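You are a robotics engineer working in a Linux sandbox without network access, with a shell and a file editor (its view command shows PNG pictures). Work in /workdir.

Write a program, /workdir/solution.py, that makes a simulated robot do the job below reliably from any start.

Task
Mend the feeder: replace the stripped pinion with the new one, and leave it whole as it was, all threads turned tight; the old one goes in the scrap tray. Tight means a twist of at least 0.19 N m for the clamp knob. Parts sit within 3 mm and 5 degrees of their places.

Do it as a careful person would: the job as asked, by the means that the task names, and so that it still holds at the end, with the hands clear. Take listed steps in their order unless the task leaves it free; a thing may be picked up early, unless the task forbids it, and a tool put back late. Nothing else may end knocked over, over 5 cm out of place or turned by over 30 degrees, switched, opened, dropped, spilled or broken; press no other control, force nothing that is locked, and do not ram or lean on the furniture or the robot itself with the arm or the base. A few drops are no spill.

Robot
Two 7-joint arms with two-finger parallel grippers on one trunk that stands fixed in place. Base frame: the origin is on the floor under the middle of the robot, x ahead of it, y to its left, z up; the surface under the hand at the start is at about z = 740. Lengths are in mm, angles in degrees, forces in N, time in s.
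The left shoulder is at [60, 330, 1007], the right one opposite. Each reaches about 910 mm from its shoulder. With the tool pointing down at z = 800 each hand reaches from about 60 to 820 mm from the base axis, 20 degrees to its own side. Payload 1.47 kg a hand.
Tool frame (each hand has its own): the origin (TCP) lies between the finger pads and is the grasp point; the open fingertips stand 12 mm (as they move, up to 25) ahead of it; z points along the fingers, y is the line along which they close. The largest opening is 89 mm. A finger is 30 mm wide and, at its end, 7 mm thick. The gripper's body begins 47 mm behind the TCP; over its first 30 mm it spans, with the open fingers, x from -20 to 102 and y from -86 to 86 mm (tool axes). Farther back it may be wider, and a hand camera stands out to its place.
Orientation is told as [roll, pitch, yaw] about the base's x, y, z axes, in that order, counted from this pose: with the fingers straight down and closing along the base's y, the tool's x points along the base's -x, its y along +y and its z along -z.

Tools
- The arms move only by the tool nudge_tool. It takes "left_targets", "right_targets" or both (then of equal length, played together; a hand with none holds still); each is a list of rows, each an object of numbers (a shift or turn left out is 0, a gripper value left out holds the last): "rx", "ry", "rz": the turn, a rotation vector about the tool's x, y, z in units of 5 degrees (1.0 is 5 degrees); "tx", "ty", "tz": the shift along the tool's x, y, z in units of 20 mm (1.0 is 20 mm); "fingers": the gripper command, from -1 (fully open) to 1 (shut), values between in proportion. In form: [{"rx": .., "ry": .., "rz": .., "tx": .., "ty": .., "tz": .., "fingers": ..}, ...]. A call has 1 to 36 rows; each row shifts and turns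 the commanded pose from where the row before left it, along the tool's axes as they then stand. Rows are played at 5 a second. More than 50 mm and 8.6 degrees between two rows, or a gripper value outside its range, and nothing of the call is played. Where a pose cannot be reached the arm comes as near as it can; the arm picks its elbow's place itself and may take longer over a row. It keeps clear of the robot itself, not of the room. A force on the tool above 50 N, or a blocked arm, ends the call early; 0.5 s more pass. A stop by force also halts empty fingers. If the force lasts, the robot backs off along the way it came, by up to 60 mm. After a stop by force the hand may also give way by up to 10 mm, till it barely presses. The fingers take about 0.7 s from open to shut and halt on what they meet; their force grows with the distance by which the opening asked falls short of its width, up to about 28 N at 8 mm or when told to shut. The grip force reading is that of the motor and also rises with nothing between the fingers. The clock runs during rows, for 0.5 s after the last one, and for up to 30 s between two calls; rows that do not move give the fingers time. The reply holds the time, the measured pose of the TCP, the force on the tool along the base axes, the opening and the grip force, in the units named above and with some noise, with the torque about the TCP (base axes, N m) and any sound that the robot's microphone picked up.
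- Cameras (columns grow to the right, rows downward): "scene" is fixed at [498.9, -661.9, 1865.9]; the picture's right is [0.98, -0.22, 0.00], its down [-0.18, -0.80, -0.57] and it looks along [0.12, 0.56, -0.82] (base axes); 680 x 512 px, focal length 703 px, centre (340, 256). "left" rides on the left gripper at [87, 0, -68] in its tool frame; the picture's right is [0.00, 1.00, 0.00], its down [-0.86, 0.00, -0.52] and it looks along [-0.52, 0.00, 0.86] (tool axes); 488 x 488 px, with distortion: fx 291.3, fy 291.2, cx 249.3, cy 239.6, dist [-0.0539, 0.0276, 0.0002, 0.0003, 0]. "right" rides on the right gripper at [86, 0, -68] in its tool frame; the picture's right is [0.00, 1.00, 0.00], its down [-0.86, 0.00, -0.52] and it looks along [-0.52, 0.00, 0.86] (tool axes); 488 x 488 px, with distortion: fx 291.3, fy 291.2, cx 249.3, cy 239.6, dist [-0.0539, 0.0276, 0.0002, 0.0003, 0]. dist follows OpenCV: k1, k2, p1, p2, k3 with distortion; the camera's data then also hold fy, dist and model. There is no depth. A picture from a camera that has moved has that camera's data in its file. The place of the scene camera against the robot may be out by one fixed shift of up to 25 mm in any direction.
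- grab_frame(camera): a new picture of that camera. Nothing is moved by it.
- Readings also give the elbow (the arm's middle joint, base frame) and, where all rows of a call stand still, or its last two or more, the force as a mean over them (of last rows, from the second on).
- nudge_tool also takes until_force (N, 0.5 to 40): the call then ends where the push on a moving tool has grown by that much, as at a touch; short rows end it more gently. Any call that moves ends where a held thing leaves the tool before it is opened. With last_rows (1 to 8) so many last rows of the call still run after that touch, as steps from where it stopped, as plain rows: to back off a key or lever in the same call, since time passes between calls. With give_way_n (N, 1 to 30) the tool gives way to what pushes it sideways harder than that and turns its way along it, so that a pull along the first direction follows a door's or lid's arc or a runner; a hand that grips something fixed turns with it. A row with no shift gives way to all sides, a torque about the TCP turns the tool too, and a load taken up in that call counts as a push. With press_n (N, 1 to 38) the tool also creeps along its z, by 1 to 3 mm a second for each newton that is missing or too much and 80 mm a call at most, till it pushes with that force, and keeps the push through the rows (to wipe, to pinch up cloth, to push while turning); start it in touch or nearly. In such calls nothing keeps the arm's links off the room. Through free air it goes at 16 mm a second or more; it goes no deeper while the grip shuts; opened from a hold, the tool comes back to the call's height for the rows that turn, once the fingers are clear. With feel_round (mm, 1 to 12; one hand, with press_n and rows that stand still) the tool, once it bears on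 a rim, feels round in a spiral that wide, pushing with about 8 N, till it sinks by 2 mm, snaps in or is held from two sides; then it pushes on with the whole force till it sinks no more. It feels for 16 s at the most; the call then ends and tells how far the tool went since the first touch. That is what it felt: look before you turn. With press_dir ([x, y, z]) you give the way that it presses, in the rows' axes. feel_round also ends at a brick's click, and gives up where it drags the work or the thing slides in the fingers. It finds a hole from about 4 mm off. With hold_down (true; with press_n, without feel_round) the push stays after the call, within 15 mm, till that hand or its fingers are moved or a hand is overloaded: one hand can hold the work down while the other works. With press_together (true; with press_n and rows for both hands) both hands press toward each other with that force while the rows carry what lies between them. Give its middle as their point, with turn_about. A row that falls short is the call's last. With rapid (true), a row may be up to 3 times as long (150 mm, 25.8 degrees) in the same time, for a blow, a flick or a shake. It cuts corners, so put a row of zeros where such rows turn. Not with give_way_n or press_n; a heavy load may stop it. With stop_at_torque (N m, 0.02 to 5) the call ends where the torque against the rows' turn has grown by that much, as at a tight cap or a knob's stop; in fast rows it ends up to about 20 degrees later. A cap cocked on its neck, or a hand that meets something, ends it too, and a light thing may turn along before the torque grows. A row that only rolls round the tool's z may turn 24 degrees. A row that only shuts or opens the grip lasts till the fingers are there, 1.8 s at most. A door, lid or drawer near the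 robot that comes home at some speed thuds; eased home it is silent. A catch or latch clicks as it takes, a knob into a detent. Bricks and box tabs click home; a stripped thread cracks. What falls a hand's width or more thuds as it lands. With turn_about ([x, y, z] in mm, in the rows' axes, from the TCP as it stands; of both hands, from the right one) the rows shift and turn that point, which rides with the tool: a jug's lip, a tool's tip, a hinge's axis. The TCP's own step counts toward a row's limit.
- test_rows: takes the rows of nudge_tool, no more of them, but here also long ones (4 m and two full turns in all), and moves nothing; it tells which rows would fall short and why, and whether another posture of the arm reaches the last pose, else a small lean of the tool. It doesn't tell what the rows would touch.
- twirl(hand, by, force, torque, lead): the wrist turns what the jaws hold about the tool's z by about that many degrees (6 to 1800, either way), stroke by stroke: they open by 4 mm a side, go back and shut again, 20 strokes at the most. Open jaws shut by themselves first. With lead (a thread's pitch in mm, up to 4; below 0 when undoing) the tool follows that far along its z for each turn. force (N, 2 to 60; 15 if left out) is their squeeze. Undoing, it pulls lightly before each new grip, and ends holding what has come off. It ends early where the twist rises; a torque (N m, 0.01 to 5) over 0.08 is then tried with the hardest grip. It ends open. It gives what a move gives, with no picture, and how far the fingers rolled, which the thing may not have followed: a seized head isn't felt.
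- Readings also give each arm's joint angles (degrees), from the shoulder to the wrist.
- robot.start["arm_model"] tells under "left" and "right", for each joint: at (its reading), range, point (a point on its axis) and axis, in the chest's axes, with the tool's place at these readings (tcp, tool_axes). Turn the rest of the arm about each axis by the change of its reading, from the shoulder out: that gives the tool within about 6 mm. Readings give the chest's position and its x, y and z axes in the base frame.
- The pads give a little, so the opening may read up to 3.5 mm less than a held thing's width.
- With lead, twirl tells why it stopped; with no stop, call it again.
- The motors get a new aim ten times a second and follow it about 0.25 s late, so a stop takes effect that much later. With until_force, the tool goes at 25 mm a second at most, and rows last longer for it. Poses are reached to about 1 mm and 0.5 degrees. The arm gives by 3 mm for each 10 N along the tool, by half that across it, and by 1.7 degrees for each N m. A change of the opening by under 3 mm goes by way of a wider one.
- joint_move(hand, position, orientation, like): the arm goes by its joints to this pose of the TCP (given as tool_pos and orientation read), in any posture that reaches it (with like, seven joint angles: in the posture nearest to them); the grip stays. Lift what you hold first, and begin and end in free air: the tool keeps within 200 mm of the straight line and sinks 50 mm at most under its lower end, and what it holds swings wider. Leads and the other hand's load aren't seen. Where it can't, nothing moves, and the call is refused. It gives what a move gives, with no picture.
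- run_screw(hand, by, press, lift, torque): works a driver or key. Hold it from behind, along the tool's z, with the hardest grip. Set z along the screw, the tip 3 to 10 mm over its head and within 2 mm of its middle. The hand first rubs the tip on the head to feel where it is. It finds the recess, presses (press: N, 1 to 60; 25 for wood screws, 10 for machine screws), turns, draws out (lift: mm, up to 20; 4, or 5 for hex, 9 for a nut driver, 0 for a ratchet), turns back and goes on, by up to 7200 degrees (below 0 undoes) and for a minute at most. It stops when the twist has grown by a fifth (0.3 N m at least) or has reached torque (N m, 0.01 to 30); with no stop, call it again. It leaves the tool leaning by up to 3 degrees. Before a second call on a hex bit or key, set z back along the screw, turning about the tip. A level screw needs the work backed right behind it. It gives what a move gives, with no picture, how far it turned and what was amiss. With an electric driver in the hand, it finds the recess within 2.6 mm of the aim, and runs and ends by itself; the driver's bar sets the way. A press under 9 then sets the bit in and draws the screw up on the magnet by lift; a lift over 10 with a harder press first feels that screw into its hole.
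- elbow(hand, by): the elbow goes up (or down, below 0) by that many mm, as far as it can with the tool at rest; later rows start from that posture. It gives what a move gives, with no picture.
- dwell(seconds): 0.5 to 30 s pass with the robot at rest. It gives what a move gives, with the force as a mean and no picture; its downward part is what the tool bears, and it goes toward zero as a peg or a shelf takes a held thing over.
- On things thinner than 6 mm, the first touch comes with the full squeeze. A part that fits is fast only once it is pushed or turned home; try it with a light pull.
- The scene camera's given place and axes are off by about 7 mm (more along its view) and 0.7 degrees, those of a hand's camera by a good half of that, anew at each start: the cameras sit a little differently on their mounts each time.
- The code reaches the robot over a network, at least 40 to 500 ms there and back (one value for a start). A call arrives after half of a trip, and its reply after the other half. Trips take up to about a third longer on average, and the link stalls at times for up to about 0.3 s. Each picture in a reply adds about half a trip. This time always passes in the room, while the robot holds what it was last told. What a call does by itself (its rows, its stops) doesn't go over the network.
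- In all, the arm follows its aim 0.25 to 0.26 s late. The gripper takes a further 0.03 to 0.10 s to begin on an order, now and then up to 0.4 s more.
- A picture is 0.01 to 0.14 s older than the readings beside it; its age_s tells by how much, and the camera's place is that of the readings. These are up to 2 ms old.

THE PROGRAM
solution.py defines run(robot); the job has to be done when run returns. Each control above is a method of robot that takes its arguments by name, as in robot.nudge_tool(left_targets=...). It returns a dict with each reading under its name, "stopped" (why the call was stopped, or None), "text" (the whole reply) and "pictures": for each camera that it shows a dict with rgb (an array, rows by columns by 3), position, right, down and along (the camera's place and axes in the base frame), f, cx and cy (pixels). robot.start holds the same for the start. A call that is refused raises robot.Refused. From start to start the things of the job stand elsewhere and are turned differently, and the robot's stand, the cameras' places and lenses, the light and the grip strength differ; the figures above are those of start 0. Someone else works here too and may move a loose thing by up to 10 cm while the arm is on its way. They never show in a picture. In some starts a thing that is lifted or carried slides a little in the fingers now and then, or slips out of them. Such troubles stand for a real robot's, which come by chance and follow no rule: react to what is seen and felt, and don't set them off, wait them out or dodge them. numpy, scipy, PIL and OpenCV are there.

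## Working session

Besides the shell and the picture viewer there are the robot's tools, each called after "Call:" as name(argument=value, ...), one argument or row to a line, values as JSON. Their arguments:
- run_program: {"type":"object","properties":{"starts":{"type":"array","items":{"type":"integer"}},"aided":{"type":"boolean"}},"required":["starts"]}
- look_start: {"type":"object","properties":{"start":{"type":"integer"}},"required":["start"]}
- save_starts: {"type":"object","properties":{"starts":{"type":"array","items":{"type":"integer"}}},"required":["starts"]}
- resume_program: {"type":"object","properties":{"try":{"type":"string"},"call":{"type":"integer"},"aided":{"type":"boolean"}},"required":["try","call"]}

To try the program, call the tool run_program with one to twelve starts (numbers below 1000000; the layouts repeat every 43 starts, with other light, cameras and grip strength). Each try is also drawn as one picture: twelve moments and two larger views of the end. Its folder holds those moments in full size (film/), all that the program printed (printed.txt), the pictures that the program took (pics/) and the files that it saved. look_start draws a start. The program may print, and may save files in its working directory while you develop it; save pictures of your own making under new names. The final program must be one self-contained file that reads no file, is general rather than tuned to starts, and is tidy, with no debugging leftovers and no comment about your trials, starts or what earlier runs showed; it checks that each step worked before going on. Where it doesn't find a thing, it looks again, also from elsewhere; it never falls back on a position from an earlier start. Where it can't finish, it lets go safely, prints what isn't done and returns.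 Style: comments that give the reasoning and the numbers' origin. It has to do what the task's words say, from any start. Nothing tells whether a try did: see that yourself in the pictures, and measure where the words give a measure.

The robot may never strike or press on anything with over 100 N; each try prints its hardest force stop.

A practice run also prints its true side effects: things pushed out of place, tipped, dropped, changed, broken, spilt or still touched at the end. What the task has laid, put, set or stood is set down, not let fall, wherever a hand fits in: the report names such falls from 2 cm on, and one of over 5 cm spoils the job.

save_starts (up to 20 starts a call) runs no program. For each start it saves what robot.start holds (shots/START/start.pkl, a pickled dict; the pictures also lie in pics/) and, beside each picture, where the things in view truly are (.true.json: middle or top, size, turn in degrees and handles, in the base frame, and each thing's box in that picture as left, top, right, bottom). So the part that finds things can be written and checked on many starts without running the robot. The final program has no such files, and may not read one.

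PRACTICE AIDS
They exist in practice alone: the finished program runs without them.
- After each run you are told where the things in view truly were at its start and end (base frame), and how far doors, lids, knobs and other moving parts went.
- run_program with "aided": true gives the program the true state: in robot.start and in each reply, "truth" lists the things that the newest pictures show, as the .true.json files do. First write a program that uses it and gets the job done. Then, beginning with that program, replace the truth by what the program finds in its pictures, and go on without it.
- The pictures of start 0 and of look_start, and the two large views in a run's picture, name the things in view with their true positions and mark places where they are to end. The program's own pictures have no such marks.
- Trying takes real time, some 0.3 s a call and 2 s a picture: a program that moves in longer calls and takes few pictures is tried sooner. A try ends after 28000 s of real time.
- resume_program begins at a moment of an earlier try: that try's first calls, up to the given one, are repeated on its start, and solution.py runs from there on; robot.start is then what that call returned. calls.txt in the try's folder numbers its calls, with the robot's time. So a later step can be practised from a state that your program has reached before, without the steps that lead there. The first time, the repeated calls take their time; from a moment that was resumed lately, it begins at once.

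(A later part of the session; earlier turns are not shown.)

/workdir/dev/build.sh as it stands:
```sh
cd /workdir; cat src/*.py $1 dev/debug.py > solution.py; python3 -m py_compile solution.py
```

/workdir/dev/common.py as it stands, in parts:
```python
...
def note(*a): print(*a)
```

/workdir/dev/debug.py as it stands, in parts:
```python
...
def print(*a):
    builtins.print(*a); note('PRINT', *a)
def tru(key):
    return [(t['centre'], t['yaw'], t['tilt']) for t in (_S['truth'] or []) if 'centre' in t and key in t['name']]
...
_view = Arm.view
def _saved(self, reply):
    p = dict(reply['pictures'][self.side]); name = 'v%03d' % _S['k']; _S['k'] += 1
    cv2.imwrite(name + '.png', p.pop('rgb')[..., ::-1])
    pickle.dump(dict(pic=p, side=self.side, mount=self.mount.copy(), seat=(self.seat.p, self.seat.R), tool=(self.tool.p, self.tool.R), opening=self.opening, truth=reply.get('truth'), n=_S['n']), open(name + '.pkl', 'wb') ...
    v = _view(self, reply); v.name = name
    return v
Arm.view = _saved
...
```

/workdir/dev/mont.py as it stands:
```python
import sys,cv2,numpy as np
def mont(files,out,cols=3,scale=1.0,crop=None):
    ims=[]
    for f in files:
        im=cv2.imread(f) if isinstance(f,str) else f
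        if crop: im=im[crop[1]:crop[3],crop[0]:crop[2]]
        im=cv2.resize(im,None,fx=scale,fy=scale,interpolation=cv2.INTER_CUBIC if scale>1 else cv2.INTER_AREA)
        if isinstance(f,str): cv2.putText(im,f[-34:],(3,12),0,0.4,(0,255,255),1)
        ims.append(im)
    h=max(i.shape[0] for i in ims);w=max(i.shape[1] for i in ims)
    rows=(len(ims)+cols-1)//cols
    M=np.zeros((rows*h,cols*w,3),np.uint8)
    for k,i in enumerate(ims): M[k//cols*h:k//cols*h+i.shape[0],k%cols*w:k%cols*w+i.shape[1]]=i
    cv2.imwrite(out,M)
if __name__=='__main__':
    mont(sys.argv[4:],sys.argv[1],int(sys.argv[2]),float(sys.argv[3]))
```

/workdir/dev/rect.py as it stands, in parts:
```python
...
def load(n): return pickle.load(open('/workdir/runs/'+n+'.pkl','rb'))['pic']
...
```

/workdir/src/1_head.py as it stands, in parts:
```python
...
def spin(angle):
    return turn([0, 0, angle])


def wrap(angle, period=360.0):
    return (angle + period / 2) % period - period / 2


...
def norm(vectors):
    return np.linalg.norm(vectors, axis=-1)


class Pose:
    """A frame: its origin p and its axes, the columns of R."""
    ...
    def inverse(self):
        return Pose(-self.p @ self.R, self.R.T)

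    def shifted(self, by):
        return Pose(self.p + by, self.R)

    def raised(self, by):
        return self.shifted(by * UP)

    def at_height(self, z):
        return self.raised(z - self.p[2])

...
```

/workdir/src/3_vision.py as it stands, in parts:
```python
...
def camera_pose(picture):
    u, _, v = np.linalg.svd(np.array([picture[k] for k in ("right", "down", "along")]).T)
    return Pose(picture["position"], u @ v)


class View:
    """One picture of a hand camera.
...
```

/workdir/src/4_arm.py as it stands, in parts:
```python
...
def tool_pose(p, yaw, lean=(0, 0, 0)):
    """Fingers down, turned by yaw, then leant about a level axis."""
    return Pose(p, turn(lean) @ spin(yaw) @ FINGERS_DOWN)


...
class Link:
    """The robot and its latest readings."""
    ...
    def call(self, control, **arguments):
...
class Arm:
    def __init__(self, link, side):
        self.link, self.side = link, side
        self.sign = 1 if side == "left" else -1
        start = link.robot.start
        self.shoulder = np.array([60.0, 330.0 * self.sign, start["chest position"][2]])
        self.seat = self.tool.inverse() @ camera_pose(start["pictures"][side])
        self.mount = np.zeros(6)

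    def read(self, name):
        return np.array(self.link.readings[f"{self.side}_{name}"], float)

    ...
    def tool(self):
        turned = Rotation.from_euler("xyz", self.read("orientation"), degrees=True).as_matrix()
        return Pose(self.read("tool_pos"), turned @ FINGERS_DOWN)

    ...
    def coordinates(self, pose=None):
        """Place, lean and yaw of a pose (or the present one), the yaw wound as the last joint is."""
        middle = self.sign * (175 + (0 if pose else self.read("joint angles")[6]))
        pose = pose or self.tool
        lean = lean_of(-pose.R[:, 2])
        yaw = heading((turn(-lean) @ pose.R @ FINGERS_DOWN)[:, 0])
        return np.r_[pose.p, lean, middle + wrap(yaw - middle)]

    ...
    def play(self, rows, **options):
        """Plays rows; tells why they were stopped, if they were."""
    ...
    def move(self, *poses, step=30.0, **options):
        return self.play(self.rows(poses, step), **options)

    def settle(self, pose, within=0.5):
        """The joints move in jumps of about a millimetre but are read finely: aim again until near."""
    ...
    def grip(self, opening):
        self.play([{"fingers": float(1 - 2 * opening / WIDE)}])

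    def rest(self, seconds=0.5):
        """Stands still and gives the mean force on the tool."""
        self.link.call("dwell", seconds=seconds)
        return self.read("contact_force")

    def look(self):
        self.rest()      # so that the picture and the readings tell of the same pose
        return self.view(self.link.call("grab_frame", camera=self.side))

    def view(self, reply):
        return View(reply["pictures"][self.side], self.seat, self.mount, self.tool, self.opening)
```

```bash
cd /workdir && python3 - <<'E'
s=open('src/4_arm.py').read()
s=s.replace('''        start = link.robot.start
        self.shoulder = np.array([60.0, 330.0 * self.sign, start["chest position"][2]])
        self.seat = self.tool.inverse() @ camera_pose(start["pictures"][side])
''','''        self.shoulder = np.array([60.0, 330.0 * self.sign, link.readings["chest position"][2]])
        self.seat = None
''').replace('''        return View(reply["pictures"][self.side], self.seat,''','''        picture = reply["pictures"][self.side]
        self.seat = self.seat or self.tool.inverse() @ camera_pose(picture)
        return View(picture, self.seat,''')
open('src/4_arm.py','w').write(s)
E
cat > dev/exp.py <<'E'
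def run(robot):
    link=Link(robot);a=Arm(link,'left')
    def go(pose):
        c0,c1=a.coordinates(),a.coordinates(pose)
        n=int(max(norm(c1[:3]-c0[:3])/30,abs(c1[6]-c0[6])/7))+1
        a.move(*[tool_pose(c[:3],c[6],c[3:6]) for c in np.linspace(c0,c1,n+1)[1:]],step=40)
    def T(k):
        link.call('grab_frame',camera='scene');return tru(k)
    a.look();c,y,t=tru('new pinion')[0];note('pin',c,y,t,a.tool.p)
    held=a.tool.inverse()@Pose(np.array(c)-[0,0,13],spin(y))
    goal=Pose([655,80,798],spin(90))@held.inverse()
    a.move(goal.raised(27));a.settle(goal.raised(27));a.look();note(tru('new pinion'))
    note(a.move(a.tool.raised(-30),step=2,until_force=4),a.tool.p);note(a.rest());a.look();note(tru('new pinion'))
    a.grip(32);a.move(a.tool.raised(60));a.look();note(tru('new pinion'))
    go(tool_pose([635,80,900],180));a.look()
    c,y,t=T('bridge')[0];note('bridge',c,y,t)
    y=90+wrap(y-90,180)
    go(tool_pose([c[0],c[1],900],y));a.grip(42);a.move(a.tool.at_height(800));a.look();a.move(a.tool.at_height(768));a.settle(tool_pose([c[0],c[1],768],y));a.grip(0)
    a.move(a.tool.at_height(890));go(tool_pose([655,50,890],90));a.look();c,y,t=tru('bridge')[0];note('bridge',c,y,t,a.tool.p)
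    held=a.tool.inverse()@Pose(np.array(c)-[0,0,8],spin(90+wrap(y-90,180)))
    goal=Pose([655,50,828],spin(90))@held.inverse()
    a.move(goal.raised(18));a.settle(goal.raised(18));a.look();note(tru('bridge'))
    note(a.move(a.tool.raised(-21),step=2,until_force=4),a.tool.p);note(a.rest());a.look();note(tru('bridge'))
    a.grip(42);a.move(a.tool.raised(60));a.look();note(tru('bridge'))
    K=T('knob');note(K)
    for (c,y,t),ys,tq in zip(K,(116,-16),(0.3,1.5)):
        go(tool_pose([c[0],c[1],900],90));a.grip(42);a.move(a.tool.at_height(810));a.look();a.move(a.tool.at_height(775.5));a.settle(tool_pose([c[0],c[1],775.5],90));a.grip(0)
        a.move(a.tool.at_height(900));go(tool_pose([655,ys,900],90));a.look()
        def kn(): return min(tru('knob'),key=lambda q:norm(np.array(q[0])-a.tool.p))
        c,y,t=kn();note('knob',c,y,t,a.tool.p)
        goal=a.tool.shifted(np.array([655,ys,843])-c)
        a.move(goal.raised(11));a.settle(goal.raised(11));a.look();note(kn())
        note(a.move(a.tool.raised(-10),step=1,until_force=3),a.tool.p);note(a.rest());a.look();note(kn())
        for i in range(5):
            r=link.call('twirl',hand='left',by=1800 if i else 300,force=30,lead=1.0,torque=tq);note(r['stopped'],r['text'][:400].split('left_')[0],r.get('fingers rolled'),a.tool.p,a.opening);a.look();note(kn())
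            if r['stopped']:break
        a.grip(42);a.move(a.tool.raised(50))
E
sh dev/build.sh dev/exp.py
```

```text
(no output)
```

Call:
resume_program(
  try="runs/009_start0",
  call=165,
  aided=true,
)

```text
start 0: the program crashed; ended at 644 s after 2 calls; force stops 0; side effects: fd pinion is still touched; picture: runs/011_start0/film.png
truly, at the start (base frame, mm): new pinion middle [538.0, 52.0, 753.0], turned 97.0 degrees; gear bridge middle [655.0, 50.0, 836.0], turned -90.0 degrees; clamp knob middle [655.0, 116.0, 843.0], turned -90.0 degrees; clamp knob middle [655.0, -16.0, 843.0], turned -90.0 degrees; stripped pinion middle [655.0, 80.0, 811.0], turned -90.0 degrees; scrap tray top [579.0, -123.0, 744.0], turned -110.0 degrees; scrap tray middle [579.0, -123.0, 755.0], turned -110.0 degrees; yellow relay middle [605.0, 445.0, 753.0], turned -84.0 degrees; pad packet middle [725.0, 310.0, 751.0], turned -100.0 degrees; clip packet middle [685.0, -410.0, 751.0], turned -1.0 degrees
truly, at the end (base frame, mm): new pinion middle [655.0, 80.0, 869.0], turned 118.0 degrees; gear bridge middle [430.0, 47.0, 748.0], turned -89.0 degrees; clamp knob middle [501.0, 200.0, 748.0], turned -153.0 degrees; clamp knob middle [566.0, 253.0, 753.0], turned -149.0 degrees; stripped pinion middle [431.0, 169.0, 753.0], turned -90.0 degrees; scrap tray top [579.0, -123.0, 744.0], turned -110.0 degrees; scrap tray middle [579.0, -123.0, 755.0], turned -110.0 degrees; pad packet middle [725.0, 310.0, 751.0], turned -100.0 degrees; leaflet middle [928.0, 1.0, 873.0], turned -73.0 degrees; yellow relay middle [605.0, 445.0, 753.0], turned -84.0 degrees; clip packet middle [685.0, -410.0, 751.0], turned -1.0 degrees
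Traceback (most recent call last):
  File "solution.py", line 554, in run
    try: _run(robot)
         ~~~~^^^^^^^
  File "solution.py", line 486, in run
    a.look();c,y,t=tru('new pinion')[0];note('pin',c,y,t,a.tool.p)
    ~~~~~~^^
  File "solution.py", line 470, in look
    return self.view(self.link.call("grab_frame", camera=self.side))
           ~~~~~~~~~^^^^^^^^^^^^^^^^^^^^^^^^^^^^^^^^^^^^^^^^^^^^^^^^
  File "solution.py", line 548, in _saved
    pickle.dump(dict(pic=p, side=self.side, mount=self.mount.copy(), seat=(self.seat.p, self.seat.R), tool=(self.tool.p, self.tool.R), opening=self.opening, truth=reply.get('truth'), n=_S['n']), open(name + '.pkl', 'wb'))
                                                                           ^^^^^^^^^^^
AttributeError: 'NoneType' object has no attribute 'p'
```

```bash
cd /workdir && python3 - <<'E'
s=open('dev/debug.py').read()
s=s.replace("    v = _view(self, reply); v.name = name\n","    v.name = name\n").replace("def _saved(self, reply):\n","def _saved(self, reply):\n    v = _view(self, reply)\n")
open('dev/debug.py','w').write(s)
s=open('dev/exp.py').read()
s=s.replace("K=T('knob');note(K)","K=T('knob');note(K);K=[k for k in K if k[2]<5]")
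open('dev/exp.py','w').write(s)
E
sh dev/build.sh dev/exp.py
```

```text
(no output)
```

Call:
resume_program(
  try="runs/009_start0",
  call=165,
  aided=true,
)

```text
start 0: the program ran to its end; ended at 747 s after 95 calls; force stops 0; side effects: none; picture: runs/012_start0/film.png
truly, at the start (base frame, mm): new pinion middle [538.0, 52.0, 753.0], turned 97.0 degrees; gear bridge middle [655.0, 50.0, 836.0], turned -90.0 degrees; clamp knob middle [655.0, 116.0, 843.0], turned -90.0 degrees; clamp knob middle [655.0, -16.0, 843.0], turned -90.0 degrees; stripped pinion middle [655.0, 80.0, 811.0], turned -90.0 degrees; scrap tray top [579.0, -123.0, 744.0], turned -110.0 degrees; scrap tray middle [579.0, -123.0, 755.0], turned -110.0 degrees; yellow relay middle [605.0, 445.0, 753.0], turned -84.0 degrees; pad packet middle [725.0, 310.0, 751.0], turned -100.0 degrees; clip packet middle [685.0, -410.0, 751.0], turned -1.0 degrees
truly, at the end (base frame, mm): new pinion middle [655.0, 80.0, 811.0], turned 91.0 degrees; gear bridge middle [655.0, 50.0, 836.0], turned -90.0 degrees; clamp knob middle [597.0, 128.0, 748.0], turned 7.0 degrees; clamp knob middle [566.0, 253.0, 753.0], turned -149.0 degrees; stripped pinion middle [431.0, 169.0, 753.0], turned -90.0 degrees; scrap tray top [579.0, -123.0, 744.0], turned -110.0 degrees; leaflet middle [928.0, 1.0, 873.0], turned -73.0 degrees; pad packet middle [725.0, 310.0, 751.0], turned -100.0 degrees; scrap tray middle [579.0, -123.0, 755.0], turned -110.0 degrees; yellow relay middle [605.0, 445.0, 753.0], turned -84.0 degrees; clip packet middle [685.0, -410.0, 751.0], turned -1.0 degrees
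```

```bash
cd /workdir && cat runs/012_start0/log.txt
```

```text
[2 644s] pin [655.0, 80.0, 869.0] 118.0 0 [655.   79.6 897. ]
[9 651s] [([655.0, 80.0, 839.0], 90.0, 0)]
[10 653s] stopped in row 5 (left hand): the force on the tool changed by as much as was asked; the commanded pose now lies on the row's line, as far along as the tool got [655.2  79.9 860.5]
[11 654s] [-2.6  2.3  1.6]
[13 655s] [([655.0, 80.0, 833.0], 90.0, 0)]
[17 659s] [([655.0, 80.0, 811.0], 91.0, 0)]
[21 664s] bridge [430.0, 47.0, 748.0] -89.0 0
[41 689s] bridge [654.0, 49.0, 871.0] -90.0 0 [653.8  49.4 890.5]
[44 691s] [([655.0, 49.0, 854.0], -90.0, 0)]
[45 693s] stopped in row 4 (left hand): the force on the tool changed by as much as was asked; the commanded pose now lies on the row's line, as far along as the tool got [655.2  48.8 869.8]
[46 694s] [-0.5  0.5 -0.3]
[48 695s] [([656.0, 49.0, 850.0], -90.0, 0)]
[52 699s] [([655.0, 50.0, 836.0], -90.0, 0)]
[53 699s] [([501.0, 200.0, 748.0], -153.0, 0), ([566.0, 253.0, 753.0], -149.0, 90)]
[67 717s] EVENT stopped in row 6 (left hand): the held thing left the tool; the commanded pose is now the measured one
[69 718s] knob [597.0, 128.0, 748.0] 7.0 180 [646.8 123.7 898.8]
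[70 720s] EVENT left hand out of reach, approached as far as the arm can: row 5 (row 5: the arm is stretched; short by 5.0 mm and 0.0 degrees)
[72 722s] EVENT left hand out of reach, approached as far as the arm can: row 1 (row 1: the arm is stretched; short by 4.0 mm and 0.0 degrees)
[74 724s] EVENT left hand out of reach, approached as far as the arm can: row 1 (row 1: the arm is stretched; short by 4.0 mm and 0.0 degrees)
[80 730s] EVENT left hand out of reach, approached as far as the arm can: row 1 (row 1: the arm is stretched; short by 3.0 mm and 0.0 degrees)
[86 735s] ([597.0, 128.0, 748.0], 7.0, 180)
[87 738s] None [703.  111.2 995.2]
[88 739s] [-0.1  1.  -1. ]
[90 740s] ([597.0, 128.0, 748.0], 7.0, 180)
[91 743s] the jaws are shut, and hold nothing time: 742.9
 0.0 [703.1 111.2 995.5] 0.0
[93 744s] ([597.0, 128.0, 748.0], 7.0, 180)
[95 747s] EVENT left hand out of reach, approached as far as the arm can: row 1 (row 1: the arm is stretched; short by 10.0 mm and 0.0 degrees)
[95 747s] real time 85 cpu 1 pics 15
```

```bash
cd /workdir && sed -n 1,95p runs/012_start0/trace.txt | cut -c1-170 | grep -v "^##" | sed 's/ J \[.*\]//' | head -75; cd runs/012_start0; python3 ../../dev/mont.py ../../dev/m1.png 4 1 v000.png v001.png v002.png v003.png v004.png v005.png v006.png v007.png v008.png v009.png v010.png v011.png
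```

```text
1 643.7 dwell l seco=0.5 [655.0,79.6,897.0] [-0.1,0.2,90.1] [0.0,0.6,-0.6] [0.0,-0.01,-0.01] 17.7 28.2 
2 pic left v000
3 645.5 nudge l targ=4 [654.0,79.1,866.9] [0.0,0.2,62.5] [-0.3,0.3,-0.2] [0.01,0.01,0.01] 17.7 28.3 
4 646.6 nudge l targ=1 [655.2,78.5,867.3] [0.0,0.2,62.0] [-0.2,0.3,0.5] [-0.01,0.01,0.01] 17.7 27.6 
5 647.6 nudge l targ=1 [656.2,79.7,866.8] [0.0,0.2,62.0] [0.7,-0.3,-0.6] [0.04,0.03,-0.02] 17.7 27.5 
6 648.5 nudge l targ=1 [654.3,79.9,866.1] [0.0,0.2,62.0] [-0.3,0.0,0.1] [-0.01,0.0,0.02] 17.7 27.7 
7 649.4 nudge l targ=1 [654.5,79.8,866.5] [0.0,0.2,62.0] [-0.1,0.8,0.1] [-0.01,0.03,0.02] 17.7 27.9 
8 650.6 dwell l seco=0.5 [654.5,79.8,866.5] [0.0,0.2,62.0] [0.3,-0.7,-0.4] [0.01,0.03,0.02] 17.7 28.0 
9 pic left v001
10 652.6 nudge l targ=15 forc=4 [655.2,79.9,860.5] [0.0,0.2,62.0] [0.0,0.7,0.0] [0.04,0.01,-0.01] 17.7 27.9 stopped in row 5 (left hand): t
11 653.8 dwell l seco=0.5 [655.4,79.7,860.4] [0.3,0.1,62.0] [-2.6,2.3,1.6] [0.06,0.11,0.0] 17.7 27.6 
12 655.0 dwell l seco=0.5 [655.4,79.7,860.4] [0.3,0.1,62.0] [-3.1,1.5,0.4] [0.11,0.1,-0.01] 17.7 27.8 
13 pic left v002
14 656.4 nudge l targ=1 [656.3,79.4,861.4] [-0.2,0.0,62.1] [0.9,0.5,0.1] [0.0,-0.01,0.0] 31.5 0.0 
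15 657.5 nudge l targ=2 [657.4,79.4,921.8] [-0.2,0.0,62.0] [-0.1,-0.2,-0.7] [0.01,0.0,0.01] 31.5 0.1 
16 658.7 dwell l seco=0.5 [657.4,80.0,923.0] [-0.2,0.0,62.0] [0.4,-0.1,-0.2] [-0.01,0.03,-0.01] 31.5 0.1 
17 pic left v003
18 663.1 nudge l targ=17 [632.7,79.4,898.2] [0.3,-0.2,-179.8] [0.3,-0.4,1.5] [0.0,0.03,0.0] 31.5 0.1 
19 664.3 dwell l seco=0.5 [632.4,79.0,897.9] [0.3,-0.2,180.0] [-0.2,-0.3,0.1] [-0.03,0.0,-0.01] 31.5 0.1 
20 pic left v004
21 pic scene v005
22 668.2 nudge l targ=13 [430.6,45.4,900.3] [0.0,-0.2,91.1] [-0.1,0.2,-0.2] [-0.04,0.0,0.01] 31.5 0.0 
23 669.2 nudge l targ=1 [430.8,45.7,900.6] [-0.1,-0.2,91.1] [-0.6,0.5,-0.5] [-0.01,-0.02,-0.03] 41.5 0.0 
24 670.7 nudge l targ=4 [429.3,47.5,799.3] [0.0,-0.3,91.1] [-0.4,0.2,0.2] [0.02,0.01,0.0] 41.5 0.1 
25 671.9 dwell l seco=0.5 [429.3,47.6,799.8] [-0.1,-0.2,91.1] [0.0,0.2,0.1] [0.01,0.02,0.0] 41.5 0.0 
26 pic left v005
27 673.3 nudge l targ=2 [428.4,47.6,768.3] [0.0,-0.3,91.1] [0.4,-1.2,1.4] [0.03,-0.03,-0.02] 41.5 0.0 
28 674.2 nudge l targ=1 [430.8,47.3,767.5] [0.0,-0.2,91.1] [0.2,0.4,-0.3] [0.04,0.0,0.02] 41.5 0.1 
29 675.1 nudge l targ=1 [430.6,46.1,767.8] [0.1,0.2,91.1] [0.1,0.6,-0.6] [-0.04,-0.01,0.01] 41.5 0.0 
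30 676.0 nudge l targ=1 [430.6,46.2,767.8] [0.1,0.3,91.1] [0.4,0.2,-0.3] [-0.02,0.0,0.0] 41.5 0.1 
31 676.9 nudge l targ=1 [430.7,46.3,768.6] [-0.1,-0.2,91.1] [-0.4,-1.0,-0.5] [0.0,0.01,-0.03] 41.5 0.1 
32 677.8 nudge l targ=1 [430.6,46.2,768.5] [-0.1,-0.2,91.1] [-0.8,0.6,0.3] [0.01,0.0,-0.02] 41.5 0.1 
33 678.9 nudge l targ=1 [430.2,47.7,767.6] [0.0,0.2,90.7] [-0.3,0.3,-1.2] [0.03,0.01,0.01] 41.5 0.2 
34 679.8 nudge l targ=1 [430.3,48.1,767.7] [0.0,0.1,90.8] [0.1,0.0,0.7] [0.02,-0.02,-0.01] 41.5 0.1 
35 680.6 nudge l targ=1 [430.3,46.4,767.6] [0.0,0.1,90.8] [-0.4,0.7,0.1] [-0.02,-0.02,-0.01] 41.5 0.1 
36 681.5 nudge l targ=1 [430.5,47.2,767.7] [0.0,0.1,91.2] [-1.1,1.0,-0.1] [-0.04,-0.01,0.0] 41.5 0.1 
37 682.8 nudge l targ=1 [430.6,47.5,767.7] [0.0,0.1,91.3] [-0.4,-0.3,0.3] [0.0,-0.01,-0.03] 26.2 28.0 
38 684.5 nudge l targ=5 [429.1,49.4,891.6] [0.0,0.1,91.3] [0.1,0.4,0.0] [0.01,0.0,-0.01] 26.2 28.2 
39 687.6 nudge l targ=8 [653.8,49.4,890.6] [-0.2,0.0,89.7] [0.4,0.1,0.6] [-0.03,-0.02,-0.01] 26.2 28.7 
40 688.8 dwell l seco=0.5 [653.8,49.4,890.5] [-0.2,0.0,89.7] [-0.1,-0.1,-0.5] [0.01,0.01,0.01] 26.2 27.9 
41 pic left v006
42 690.1 nudge l targ=1 [654.5,50.4,873.7] [-0.2,0.0,89.7] [0.5,0.0,-0.2] [0.0,-0.01,0.0] 26.2 28.3 
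43 691.3 dwell l seco=0.5 [654.8,50.4,874.1] [-0.2,0.0,89.7] [0.0,0.8,0.0] [0.03,0.04,-0.01] 26.2 27.9 
44 pic left v007
45 693.0 nudge l targ=11 forc=4 [655.2,48.8,869.8] [-0.2,0.0,89.7] [0.4,0.5,0.7] [0.0,-0.01,-0.02] 26.2 27.9 stopped in row 4 (left hand): 
46 694.2 dwell l seco=0.5 [655.4,49.8,869.4] [-0.2,0.0,89.7] [-0.5,0.5,-0.3] [0.03,0.0,-0.03] 26.2 27.9 
47 695.4 dwell l seco=0.5 [655.4,49.7,869.5] [-0.2,0.0,89.7] [-0.5,-0.4,-0.9] [0.02,0.0,0.01] 26.2 27.9 
48 pic left v008
49 696.8 nudge l targ=1 [655.5,49.7,869.5] [-0.2,0.0,89.7] [-0.5,-0.8,0.6] [0.0,0.03,-0.03] 41.6 0.1 
50 698.0 nudge l targ=3 [656.1,47.0,928.7] [-0.2,0.0,89.7] [-1.0,0.2,0.1] [0.0,-0.04,0.0] 41.6 0.1 
51 699.2 dwell l seco=0.5 [656.3,46.9,929.1] [-0.2,0.0,89.7] [-0.8,-0.4,0.2] [-0.01,0.0,-0.02] 41.6 0.1 
52 pic left v009
53 pic scene v010
54 702.3 nudge l targ=8 [500.8,199.0,897.3] [0.1,0.0,90.2] [0.2,0.1,0.1] [0.01,0.02,0.01] 41.6 0.0 
55 703.1 nudge l targ=1 [500.7,199.0,897.3] [0.2,0.0,90.2] [0.6,0.0,-0.4] [0.0,-0.02,-0.01] 41.6 0.0 
56 704.4 nudge l targ=3 [499.4,203.1,811.8] [0.2,-0.1,90.2] [0.2,0.1,-0.1] [0.0,0.02,0.0] 41.6 0.1 
57 705.6 dwell l seco=0.5 [499.3,203.3,812.1] [0.1,0.0,90.2] [0.8,-0.2,-0.5] [-0.02,-0.03,0.0] 41.6 0.1 
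58 pic left v010
59 707.0 nudge l targ=2 [499.6,203.9,776.3] [0.2,0.0,90.2] [-0.2,0.4,-0.1] [0.03,0.01,0.03] 41.6 0.0 
60 707.9 nudge l targ=1 [500.6,200.5,776.5] [0.2,0.0,90.2] [-1.5,0.4,-0.7] [0.0,-0.02,0.0] 41.6 0.0 
61 708.8 nudge l targ=1 [500.5,199.1,775.1] [0.2,0.0,90.2] [0.0,0.0,0.9] [0.02,0.0,0.01] 41.6 0.0 
62 709.7 nudge l targ=1 [500.3,199.3,775.1] [-0.3,0.1,89.7] [0.4,-0.9,-0.9] [-0.01,0.0,0.01] 41.6 0.1 
63 710.7 nudge l targ=1 [501.6,199.3,776.5] [-0.4,-0.4,90.1] [-0.9,0.5,0.8] [-0.04,-0.01,0.01] 41.6 0.1 
64 711.6 nudge l targ=1 [501.0,199.7,775.2] [0.2,0.0,90.2] [-0.5,-0.3,-0.6] [-0.02,0.0,-0.03] 41.6 0.1 
65 712.9 nudge l targ=1 [501.0,199.7,775.3] [0.2,-0.1,90.1] [-0.3,0.5,0.4] [0.01,0.01,0.0] 25.7 27.9 
66 714.6 nudge l targ=5 [497.5,200.1,900.2] [0.2,-0.1,90.1] [-0.1,0.1,0.3] [-0.01,-0.01,-0.01] 25.1 27.8 
67 716.7 nudge l targ=6 [645.8,123.1,897.2] [0.1,0.0,90.1] [-0.8,0.7,-1.9] [-0.01,-0.06,0.01] 0.0 22.3 stopped in row 6 (left hand): the he
68 717.9 dwell l seco=0.5 [646.8,123.7,898.8] [-0.1,0.1,90.1] [0.0,0.2,-0.9] [0.01,0.01,0.0] 0.0 22.3 
69 pic left v011
70 720.0 nudge l targ=5 [703.0,113.6,1001.3] [0.0,0.1,90.1] [0.4,-0.5,0.0] [-0.01,-0.03,0.03] 0.0 22.9 left hand out of reach, approached a
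71 721.1 nudge l targ=1 [702.4,112.8,1002.3] [0.0,0.1,90.1] [-0.5,-0.5,-0.3] [0.01,-0.01,-0.01] 0.0 22.8 
72 722.0 nudge l targ=1 [702.4,112.8,1002.4] [0.0,0.1,90.1] [0.0,0.5,-0.3] [0.02,0.02,0.0] 0.0 22.6 left hand out of reach, approached as 
73 723.0 nudge l targ=1 [701.2,112.1,1003.3] [-0.1,0.1,90.1] [-1.0,-0.5,-0.6] [0.04,0.0,0.02] 0.0 22.4 
74 723.9 nudge l targ=1 [701.3,112.0,1003.3] [-0.1,0.1,90.1] [0.3,-0.2,0.2] [0.02,0.02,0.01] 0.0 22.5 left hand out of reach, approached as
75 725.0 nudge l targ=1 [702.3,111.7,1003.9] [-0.3,0.2,90.1] [-0.5,-0.4,0.0] [-0.02,-0.03,0.02] 0.0 23.1 
```

View /workdir/dev/m1.png

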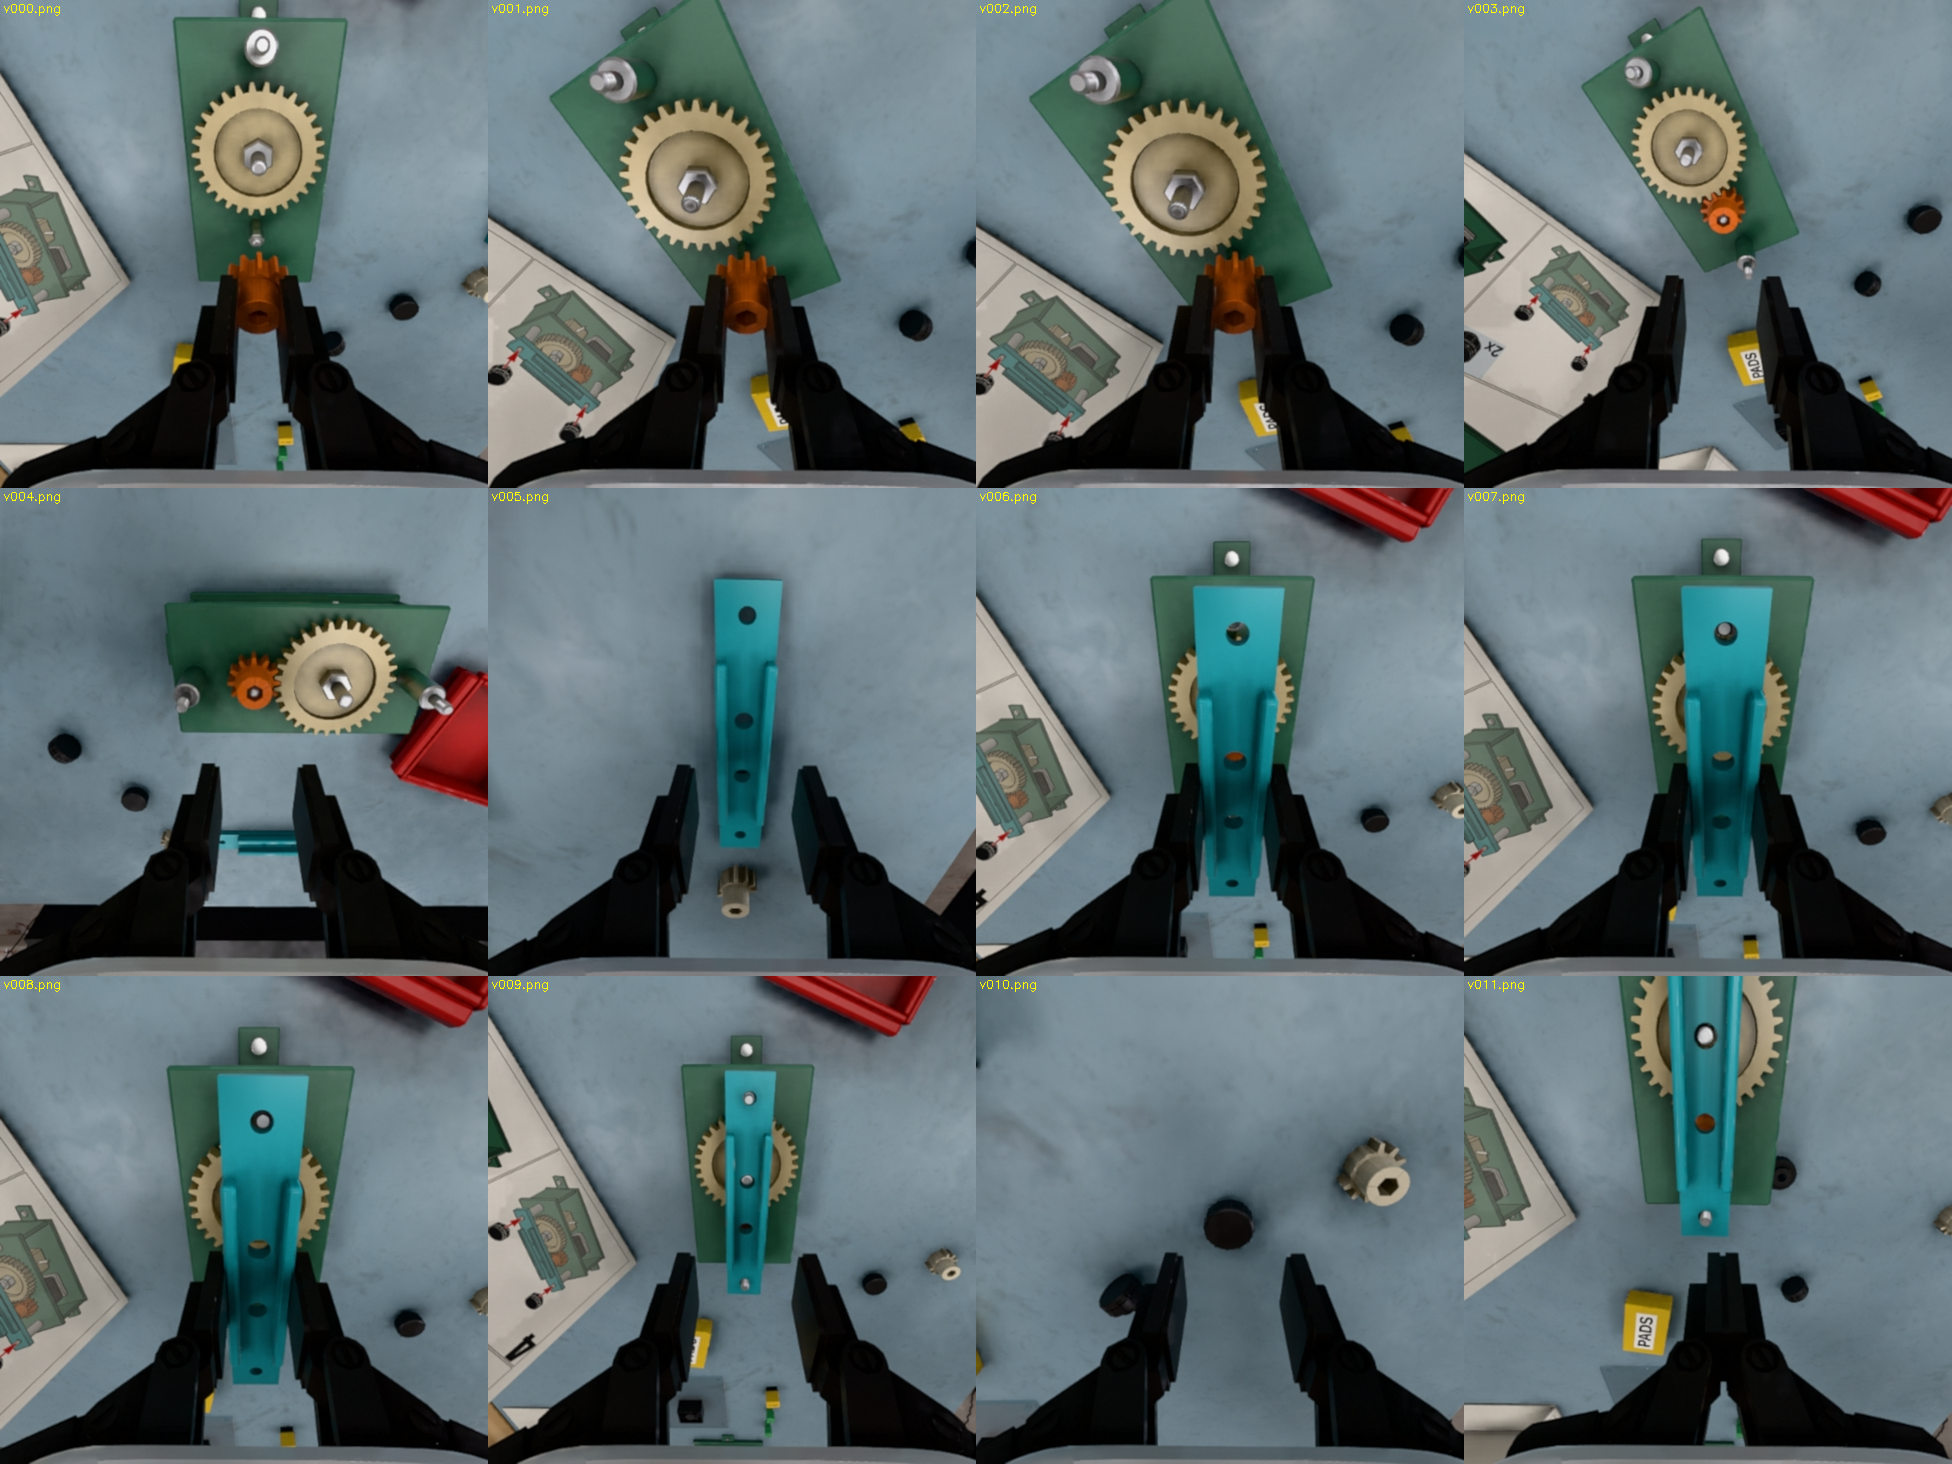

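```bash
cd /workdir && python3 - <<'E'
import pickle,numpy as np
d=pickle.load(open('shots/0/start.pkl','rb'))
m=d['arm_model']
for s in m:
    if s in('left','right'):
        print(s,{k:v for k,v in m[s].items() if k!='joints'})
        for j in m[s].get('joints',[]):print(j)
E
cat > dev/exp.py <<'E'
def run(robot):
    link=Link(robot);a=Arm(link,'left')
    def go(pose):
        c0,c1=a.coordinates(),a.coordinates(pose)
        n=int(max(norm(c1[:3]-c0[:3])/30,abs(c1[6]-c0[6])/7))+1
        a.move(*[tool_pose(c[:3],c[6],c[3:6]) for c in np.linspace(c0,c1,n+1)[1:]],step=40)
    def T(k):
        link.call('grab_frame',camera='scene');return tru(k)
    def L(k):
        link.call('grab_frame',camera='left');return tru(k)
    a.look();c,y,t=tru('new pinion')[0];note('pin',c,y,t,a.tool.p)
    held=a.tool.inverse()@Pose(np.array(c)-[0,0,13],spin(y))
    for off,dy in (([1.5,0,0],0),([0,0,0],10),([0,0,0],0)):
        goal=Pose(np.array([655,80,798])+off,spin(90+dy))@held.inverse()
        a.move(a.tool.at_height(goal.p[2]+27));a.move(goal.raised(27));a.settle(goal.raised(27))
        note(off,dy,a.move(a.tool.raised(-30),step=2,until_force=12,give_way_n=2),a.tool.p);note(a.rest(),L('new pinion'))
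        note(a.play([{}]*8,press_n=8,give_way_n=2),a.tool.p);note(a.rest(),L('new pinion'))
    a.grip(32);a.move(a.tool.raised(60));a.look();note(tru('new pinion'))
    c,y,t=T('bridge')[0];note('bridge',c,y,t)
    y=90+wrap(y-90,180)
    go(tool_pose([c[0],c[1],900],y));a.grip(42);a.move(a.tool.at_height(768));a.settle(tool_pose([c[0],c[1],768],y));a.grip(0)
    a.move(a.tool.at_height(890));go(tool_pose([655,50,890],90));a.look();c,y,t=tru('bridge')[0];note('bridge',c,y,t,a.tool.p)
    held=a.tool.inverse()@Pose(np.array(c)-[0,0,8],spin(90+wrap(y-90,180)))
    for off in ([2,1,0],[0,0,0]):
        goal=Pose(np.array([655,50,828])+off,spin(90))@held.inverse()
        a.move(a.tool.at_height(goal.p[2]+17));a.move(goal.raised(17));a.settle(goal.raised(17))
        note(off,a.move(a.tool.raised(-20),step=2,until_force=10,give_way_n=2),a.tool.p);note(a.rest(),L('bridge'))
        if a.tool.p[2]>goal.p[2]+3:
            note(a.play([{}]*3,press_n=8,feel_round=3),a.tool.p);note(a.rest(),L('bridge'))
    a.grip(42);a.move(a.tool.raised(60));a.look();note(tru('bridge'))
    K=T('knob');note(K);K=[k for k in K if k[2]<5]
    for (c,y,t),ys in zip(K,(116,-16)):
        go(tool_pose([c[0],c[1],900],90));a.grip(42);a.move(a.tool.at_height(770));a.settle(tool_pose([c[0],c[1],770],90));a.grip(0);a.look()
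        a.move(a.tool.at_height(885));go(tool_pose([655,ys,885],90));a.look()
        def kn(): return min(L('knob'),key=lambda q:norm(np.array(q[0])-a.tool.p))
        c,y,t=kn();note('knob',c,y,t,a.tool.p)
        if a.opening<10: return
        goal0=a.tool.shifted(np.array([655,ys,843])-c)
        for off in ([3,0,0],[1.5,0,0],[0,0,0]):
            goal=goal0.shifted(off)
            a.move(a.tool.at_height(goal.p[2]+11));a.move(goal.raised(10));a.settle(goal.raised(10))
            note(off,a.move(a.tool.raised(-8),step=1,until_force=6,give_way_n=2),a.tool.p);note(a.rest(),kn())
            note(a.play([{}]*3,press_n=8,feel_round=4),a.tool.p);note(a.rest(),kn())
        a.look()
        for tq in (0.3,0.5,1.0):
          for i in range(6):
            r=link.call('twirl',hand='left',by=720 if i else 300,force=30,lead=1.0,torque=tq);note(tq,r['stopped'],r.get('fingers rolled'),a.tool.p,a.opening);a.look();c=kn();note(c)
            if r['stopped']:break
            a.grip(36);go(tool_pose([655,ys,872.5],90));a.settle(tool_pose([655,ys,872.5],90))
        a.grip(42);a.move(a.tool.raised(50))
E
sh dev/build.sh dev/exp.py
```

```text
left {'at': [68.73, -30.98, -40.06, 124.94, -19.64, 80.33, -143.6], 'range': [[-175.0, 175.0], [-116.0, 118.0], [-175.0, 175.0], [-3.0, 181.0], [-175.0, 175.0], [-95.0, 178.0], [-175.0, 175.0]], 'point': [[60.0, 330.0, 0.0], [60.0, 330.0, 0.0], [5.3, 470.5, 251.2], [49.3, 450.7, 271.9], [346.4, 264.2, 286.3], [346.4, 264.2, 286.3], [407.6, 219.1, 189.3]], 'axis': [[0.0, 0.0, -1.0], [0.9319, 0.3627, 0.0], [0.1867, -0.4797, -0.8573], [0.5131, 0.7918, -0.3313], [-0.7937, 0.5846, 0.168], [0.5931, 0.8051, 0.0001], [-0.0001, -0.0001, 1.0]], 'slides': [False, False, False, False, False, False, False], 'tcp': [407.6, 219.1, 39.5], 'tool_axes': [[-1.0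, -0.0004, -0.0001], [-0.0004, 1.0, 0.0001], [0.0001, 0.0001, -1.0]]}
right {'at': [81.25, -31.46, -48.13, 122.3, -23.25, 80.68, -138.34], 'range': [[-175.0, 175.0], [-116.0, 118.0], [-175.0, 175.0], [-3.0, 181.0], [-175.0, 175.0], [-95.0, 178.0], [-175.0, 175.0]], 'point': [[60.0, -330.0, 0.0], [60.0, -330.0, 0.0], [36.7, -481.1, 249.9], [79.9, -457.5, 268.2], [361.4, -248.2, 283.3], [361.4, -248.2, 283.3], [418.4, -197.7, 186.3]], 'axis': [[0.0, 0.0, 1.0], [-0.9884, 0.1521, 0.0], [-0.0794, -0.5158, 0.853], [-0.5631, 0.7293, 0.3886], [0.7377, 0.6556, -0.1613], [-0.6644, 0.7474, -0.001], [0.0011, -0.0003, -1.0]], 'slides': [False, False, False, False, False, False, False], 'tcp': [418.5, -197.8, 36.5], 'tool_axes': [[-1.0, 0.0003, -0.0011], [0.0003, 1.0, -0.0003], [0.0011, -0.0003, -1.0]]}
```

Call:
resume_program(
  try="runs/009_start0",
  call=165,
  aided=true,
)

```text
start 0: the program ran to its end; ended at 1117 s after 167 calls; force stops 0; side effects: none; picture: runs/013_start0/film.png
truly, at the start (base frame, mm): new pinion middle [538.0, 52.0, 753.0], turned 97.0 degrees; gear bridge middle [655.0, 50.0, 836.0], turned -90.0 degrees; clamp knob middle [655.0, 116.0, 843.0], turned -90.0 degrees; clamp knob middle [655.0, -16.0, 843.0], turned -90.0 degrees; stripped pinion middle [655.0, 80.0, 811.0], turned -90.0 degrees; scrap tray top [579.0, -123.0, 744.0], turned -110.0 degrees; scrap tray middle [579.0, -123.0, 755.0], turned -110.0 degrees; yellow relay middle [605.0, 445.0, 753.0], turned -84.0 degrees; pad packet middle [725.0, 310.0, 751.0], turned -100.0 degrees; clip packet middle [685.0, -410.0, 751.0], turned -1.0 degrees
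truly, at the end (base frame, mm): new pinion middle [655.0, 80.0, 811.0], turned 91.0 degrees; gear bridge middle [655.0, 51.0, 836.0], turned -90.0 degrees; clamp knob middle [655.0, 116.0, 843.0], turned 170.0 degrees; clamp knob middle [566.0, 253.0, 753.0], turned -149.0 degrees; stripped pinion middle [431.0, 169.0, 753.0], turned -90.0 degrees; scrap tray top [579.0, -123.0, 744.0], turned -110.0 degrees; pad packet middle [725.0, 310.0, 751.0], turned -100.0 degrees; scrap tray middle [579.0, -123.0, 755.0], turned -110.0 degrees; leaflet middle [928.0, 1.0, 873.0], turned -73.0 degrees; yellow relay middle [605.0, 445.0, 753.0], turned -84.0 degrees; fan cover middle [740.0, 495.0, 752.0], turned -88.0 degrees; terminal block middle [605.0, 505.0, 751.0], turned -94.0 degrees; clip packet middle [685.0, -410.0, 751.0], turned -1.0 degrees
```

```bash
cd /workdir && cat runs/013_start0/log.txt | sed 's/; the commanded pose now lies on the row.s line, as far along as the tool got//; s/(left hand): the force on the tool changed by as much as was asked/F/'; grep -E "twirl|roun=| n=8" runs/013_start0/trace.txt | cut -c1-520
```

```text
[2 644s] pin [655.0, 80.0, 869.0] 118.0 0 [655.   79.6 897. ]
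[6 650s] [1.5, 0, 0] 0 stopped in row 8 F [657.6  78.7 864.2]
[8 651s] [-0.3  0.7  0.6] [([658.0, 79.0, 836.0], 90.0, 0)]
[9 654s] None [658.6  78.5 864.4]
[11 655s] [0.2 0.8 7.1] [([659.0, 79.0, 836.0], 91.0, 0)]
[17 663s] [0, 0, 0] 10 stopped in row 12 F [654.9  80.  855.6]
[19 664s] [ 0.7 -0.2 -1.1] [([655.0, 80.0, 828.0], 101.0, 0)]
[20 666s] None [655.1  79.9 855.1]
[22 668s] [-1.4  1.   7.3] [([655.0, 80.0, 827.0], 101.0, 0)]
[36 684s] [0, 0, 0] 0 None [654.9  79.9 839. ]
[38 685s] [-3.1  0.9  5.3] [([655.0, 80.0, 811.0], 91.0, 0)]
[39 688s] None [654.8  79.9 839. ]
[41 689s] [-1.   0.3  7.6] [([655.0, 80.0, 811.0], 91.0, 0)]
[45 693s] [([655.0, 80.0, 811.0], 91.0, 0)]
[46 693s] bridge [430.0, 47.0, 748.0] -89.0 0
[55 707s] bridge [656.0, 49.0, 865.0] -90.0 0 [655.5  49.4 884.6]
[60 713s] [2, 1, 0] stopped in row 7 F [656.6  50.4 869.7]
[62 714s] [0.3 0.6 0.8] [([657.0, 50.0, 850.0], -90.0, 0)]
[63 719s] stopped in row 3 (left hand): it sank and bears again, or is held from two sides; the commanded pose is now the measured one [654.6  51.  856.1]
[65 720s] [-0.4  0.   0.2] [([655.0, 51.0, 836.0], -90.0, 1)]
[69 727s] [0, 0, 0] None [655.1  50.1 856. ]
[71 728s] [-1.   0.6  2.7] [([655.0, 50.0, 836.0], -90.0, 0)]
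[75 732s] [([655.0, 50.0, 836.0], -90.0, 0)]
[76 732s] [([501.0, 200.0, 748.0], -153.0, 0), ([566.0, 253.0, 753.0], -149.0, 90)]
[88 748s] knob [658.0, 118.0, 862.0] -153.0 1 [658.  117.  884.2]
[94 755s] [3, 0, 0] stopped in row 8 F [657.8 115.1 872.3]
[96 756s] [-0.3  0.2 -0.4] ([658.0, 116.0, 850.0], -153.0, 1)
[97 764s] stopped in row 3 (left hand): it sank and bears again, or is held from two sides; the commanded pose is now the measured one [654.6 116.  871.4]
[99 765s] [ 0.2  0.7 -0.1] ([655.0, 116.0, 849.0], -148.0, 0)
[104 770s] [1.5, 0, 0] stopped in row 5 F [655.1 115.4 871.3]
[106 772s] [-0.4 -0.4  0.6] ([655.0, 116.0, 849.0], -146.0, 0)
[107 776s] stopped in row 3 (left hand): it sank and bears again, or is held from two sides; the commanded pose is now the measured one [654.7 115.5 871. ]
[109 777s] [0.4 0.1 0.3] ([655.0, 116.0, 849.0], -146.0, 0)
[121 792s] [0, 0, 0] stopped in row 8 F [654.9 115.4 871. ]
[123 793s] [ 0.3 -0.4  1.4] ([655.0, 116.0, 849.0], -146.0, 0)
[124 811s] None [654.5 115.5 869.1]
[126 812s] [12.2 -3.1  4.9] ([655.0, 116.0, 849.0], -147.0, 0)
[129 843s] 0.3 None 300.0 [655.4 116.  868.9] 38.9
[132 844s] ([655.0, 116.0, 848.0], -86.0, 0)
[135 899s] 0.3 None 720.0 [655.3 117.  871.1] 38.6
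[138 900s] ([655.0, 116.0, 846.0], -85.0, 0)
[141 954s] 0.3 None 720.0 [654.7 116.1 871. ] 38.2
[144 955s] ([655.0, 116.0, 844.0], -87.0, 0)
[147 995s] 0.3 the twist at the wrist rose to the torque asked for 411.0 [655.  116.6 872. ] 37.7
[150 996s] ([655.0, 116.0, 843.0], -177.0, 0)
[151 1026s] 0.5 the twist at the wrist rose to the torque asked for 234.0 [654.8 116.2 872.4] 39.3
[154 1028s] ([655.0, 116.0, 843.0], 175.0, 0)
[155 1056s] 1.0 None 300.0 [654.6 115.3 872.4] 37.4
[158 1058s] ([655.0, 116.0, 843.0], 173.0, 0)
[162 1114s] 1.0 it turns too hard, or the strokes slip, at about 0.64 N m 473.0 [654.5 116.9 872.4] 38.7
[165 1115s] ([655.0, 116.0, 843.0], 170.0, 0)
[167 1117s] real time 416 cpu 2 pics 14
9 653.5 nudge l targ=8 n=8 n=2 [658.6,78.5,864.4] [-0.2,0.1,62.1] [-0.3,0.5,7.0] [0.04,0.0,0.02] 17.7 28.1 J [19, 41, 5, 76, -4, 63, -93] 
20 666.4 nudge l targ=8 n=8 n=2 [655.1,79.9,855.1] [-0.1,0.1,72.3] [-1.1,0.8,6.4] [0.05,0.0,-0.03] 17.3 27.9 J [20, 41, 4, 78, -3, 62, -84] 
39 687.7 nudge l targ=8 n=8 n=2 [654.8,79.9,839.0] [0.0,0.1,62.0] [-2.3,1.5,8.4] [0.11,0.1,0.0] 17.3 27.8 J [19, 42, 6, 78, -4, 60, -93] 
63 719.4 nudge l targ=3 n=8 roun=3 [654.6,51.0,856.1] [-0.9,0.1,90.5] [-0.3,0.4,0.8] [0.02,0.02,0.0] 25.9 28.1 J [22, 43, 4, 74, -4, 62, -62] the left tool went since the first touch: [-2.0, 0.5, -13.7] / stopped in row 3 (left hand): it sank and bears again, or is held from two sides
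97 763.5 nudge l targ=3 n=8 roun=4 [654.6,116.0,871.4] [-1.0,0.3,89.3] [1.7,0.3,-0.1] [0.0,-0.04,-0.01] 26.0 28.0 J [17, 36, 4, 83, -2, 60, -69] the left tool went since the first touch: [-3.6, 0.9, -1.1] / stopped in row 3 (left hand): it sank and bears again, or is held from two sides
107 776.2 nudge l targ=3 n=8 roun=4 [654.7,115.5,871.0] [-0.9,0.4,90.2] [-0.1,0.3,-0.5] [-0.03,-0.05,0.01] 26.0 27.9 J [17, 36, 4, 83, -2, 60, -69] the left tool went since the first touch: [-0.3, 0.1, -0.2] / stopped in row 3 (left hand): it sank and bears again, or is held from two sides
124 810.9 nudge l targ=3 n=8 roun=4 [654.5,115.5,869.1] [-1.2,1.0,89.0] [10.8,-1.8,6.2] [-0.01,-0.19,0.01] 26.0 27.9 J [16, 36, 5, 84, -3, 59, -70] the left tool went since the first touch: [-0.5, 0.1, -2.1]
129 842.6 twirl l by=300 forc=30 lead=1.0 torq=0.3 [655.4,116.0,868.9] [0.6,0.3,149.1] [-0.6,-0.2,-1.0] [0.0,-0.01,0.03] 38.9 0.1 J [20, 37, 0, 82, 1, 61, -12] fingers rolled: 300.0 / strokes: 4
135 899.1 twirl l by=720 forc=30 lead=1.0 torq=0.3 [655.3,117.0,871.1] [0.1,0.7,90.3] [0.0,0.0,1.0] [-0.01,0.01,0.01] 38.6 0.2 J [8, 38, 16, 81, -10, 62, -64] fingers rolled: 720.0 / strokes: 6
141 954.1 twirl l by=720 forc=30 lead=1.0 torq=0.3 [654.7,116.1,871.0] [-0.7,-0.3,89.0] [-0.6,-0.6,-0.3] [-0.01,-0.01,-0.02] 38.2 0.1 J [8, 37, 17, 82, -12, 62, -64] fingers rolled: 720.0 / strokes: 6
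147 995.2 twirl l by=720 forc=30 lead=1.0 torq=0.3 [655.0,116.6,872.0] [0.2,-0.1,62.2] [0.8,-0.4,-0.9] [-0.04,-0.01,-0.04] 37.7 0.1 J [4, 39, 22, 81, -15, 64, -89] fingers rolled: 411.0 / strokes: 5 / stopped: the twist at the wrist rose to the torque asked for
151 1026.5 twirl l by=300 forc=30 lead=1.0 torq=0.5 [654.8,116.2,872.4] [0.3,-0.3,26.6] [-1.2,-0.6,-0.5] [-0.01,-0.01,-0.01] 39.3 0.0 J [0, 40, 28, 80, -20, 64, -122] fingers rolled: 234.0 / strokes: 3 / stopped: the twist at the wrist rose to the torque asked for
155 1056.5 twirl l by=300 forc=30 lead=1.0 torq=1.0 [654.6,115.3,872.4] [0.1,-0.6,87.7] [-0.4,0.0,0.1] [0.01,-0.02,-0.02] 37.4 0.0 J [7, 38, 17, 81, -12, 63, -65] fingers rolled: 300.0 / strokes: 3
162 1113.5 twirl l by=720 forc=30 lead=1.0 torq=1.0 [654.5,116.9,872.4] [-0.1,0.2,118.0] [0.3,-0.4,0.6] [0.03,0.03,0.01] 38.7 0.0 J [11, 37, 12, 82, -8, 62, -38] fingers rolled: 473.0 / strokes: 6 / stopped: it turns too hard, or the strokes slip, at about 0.64 N m
```

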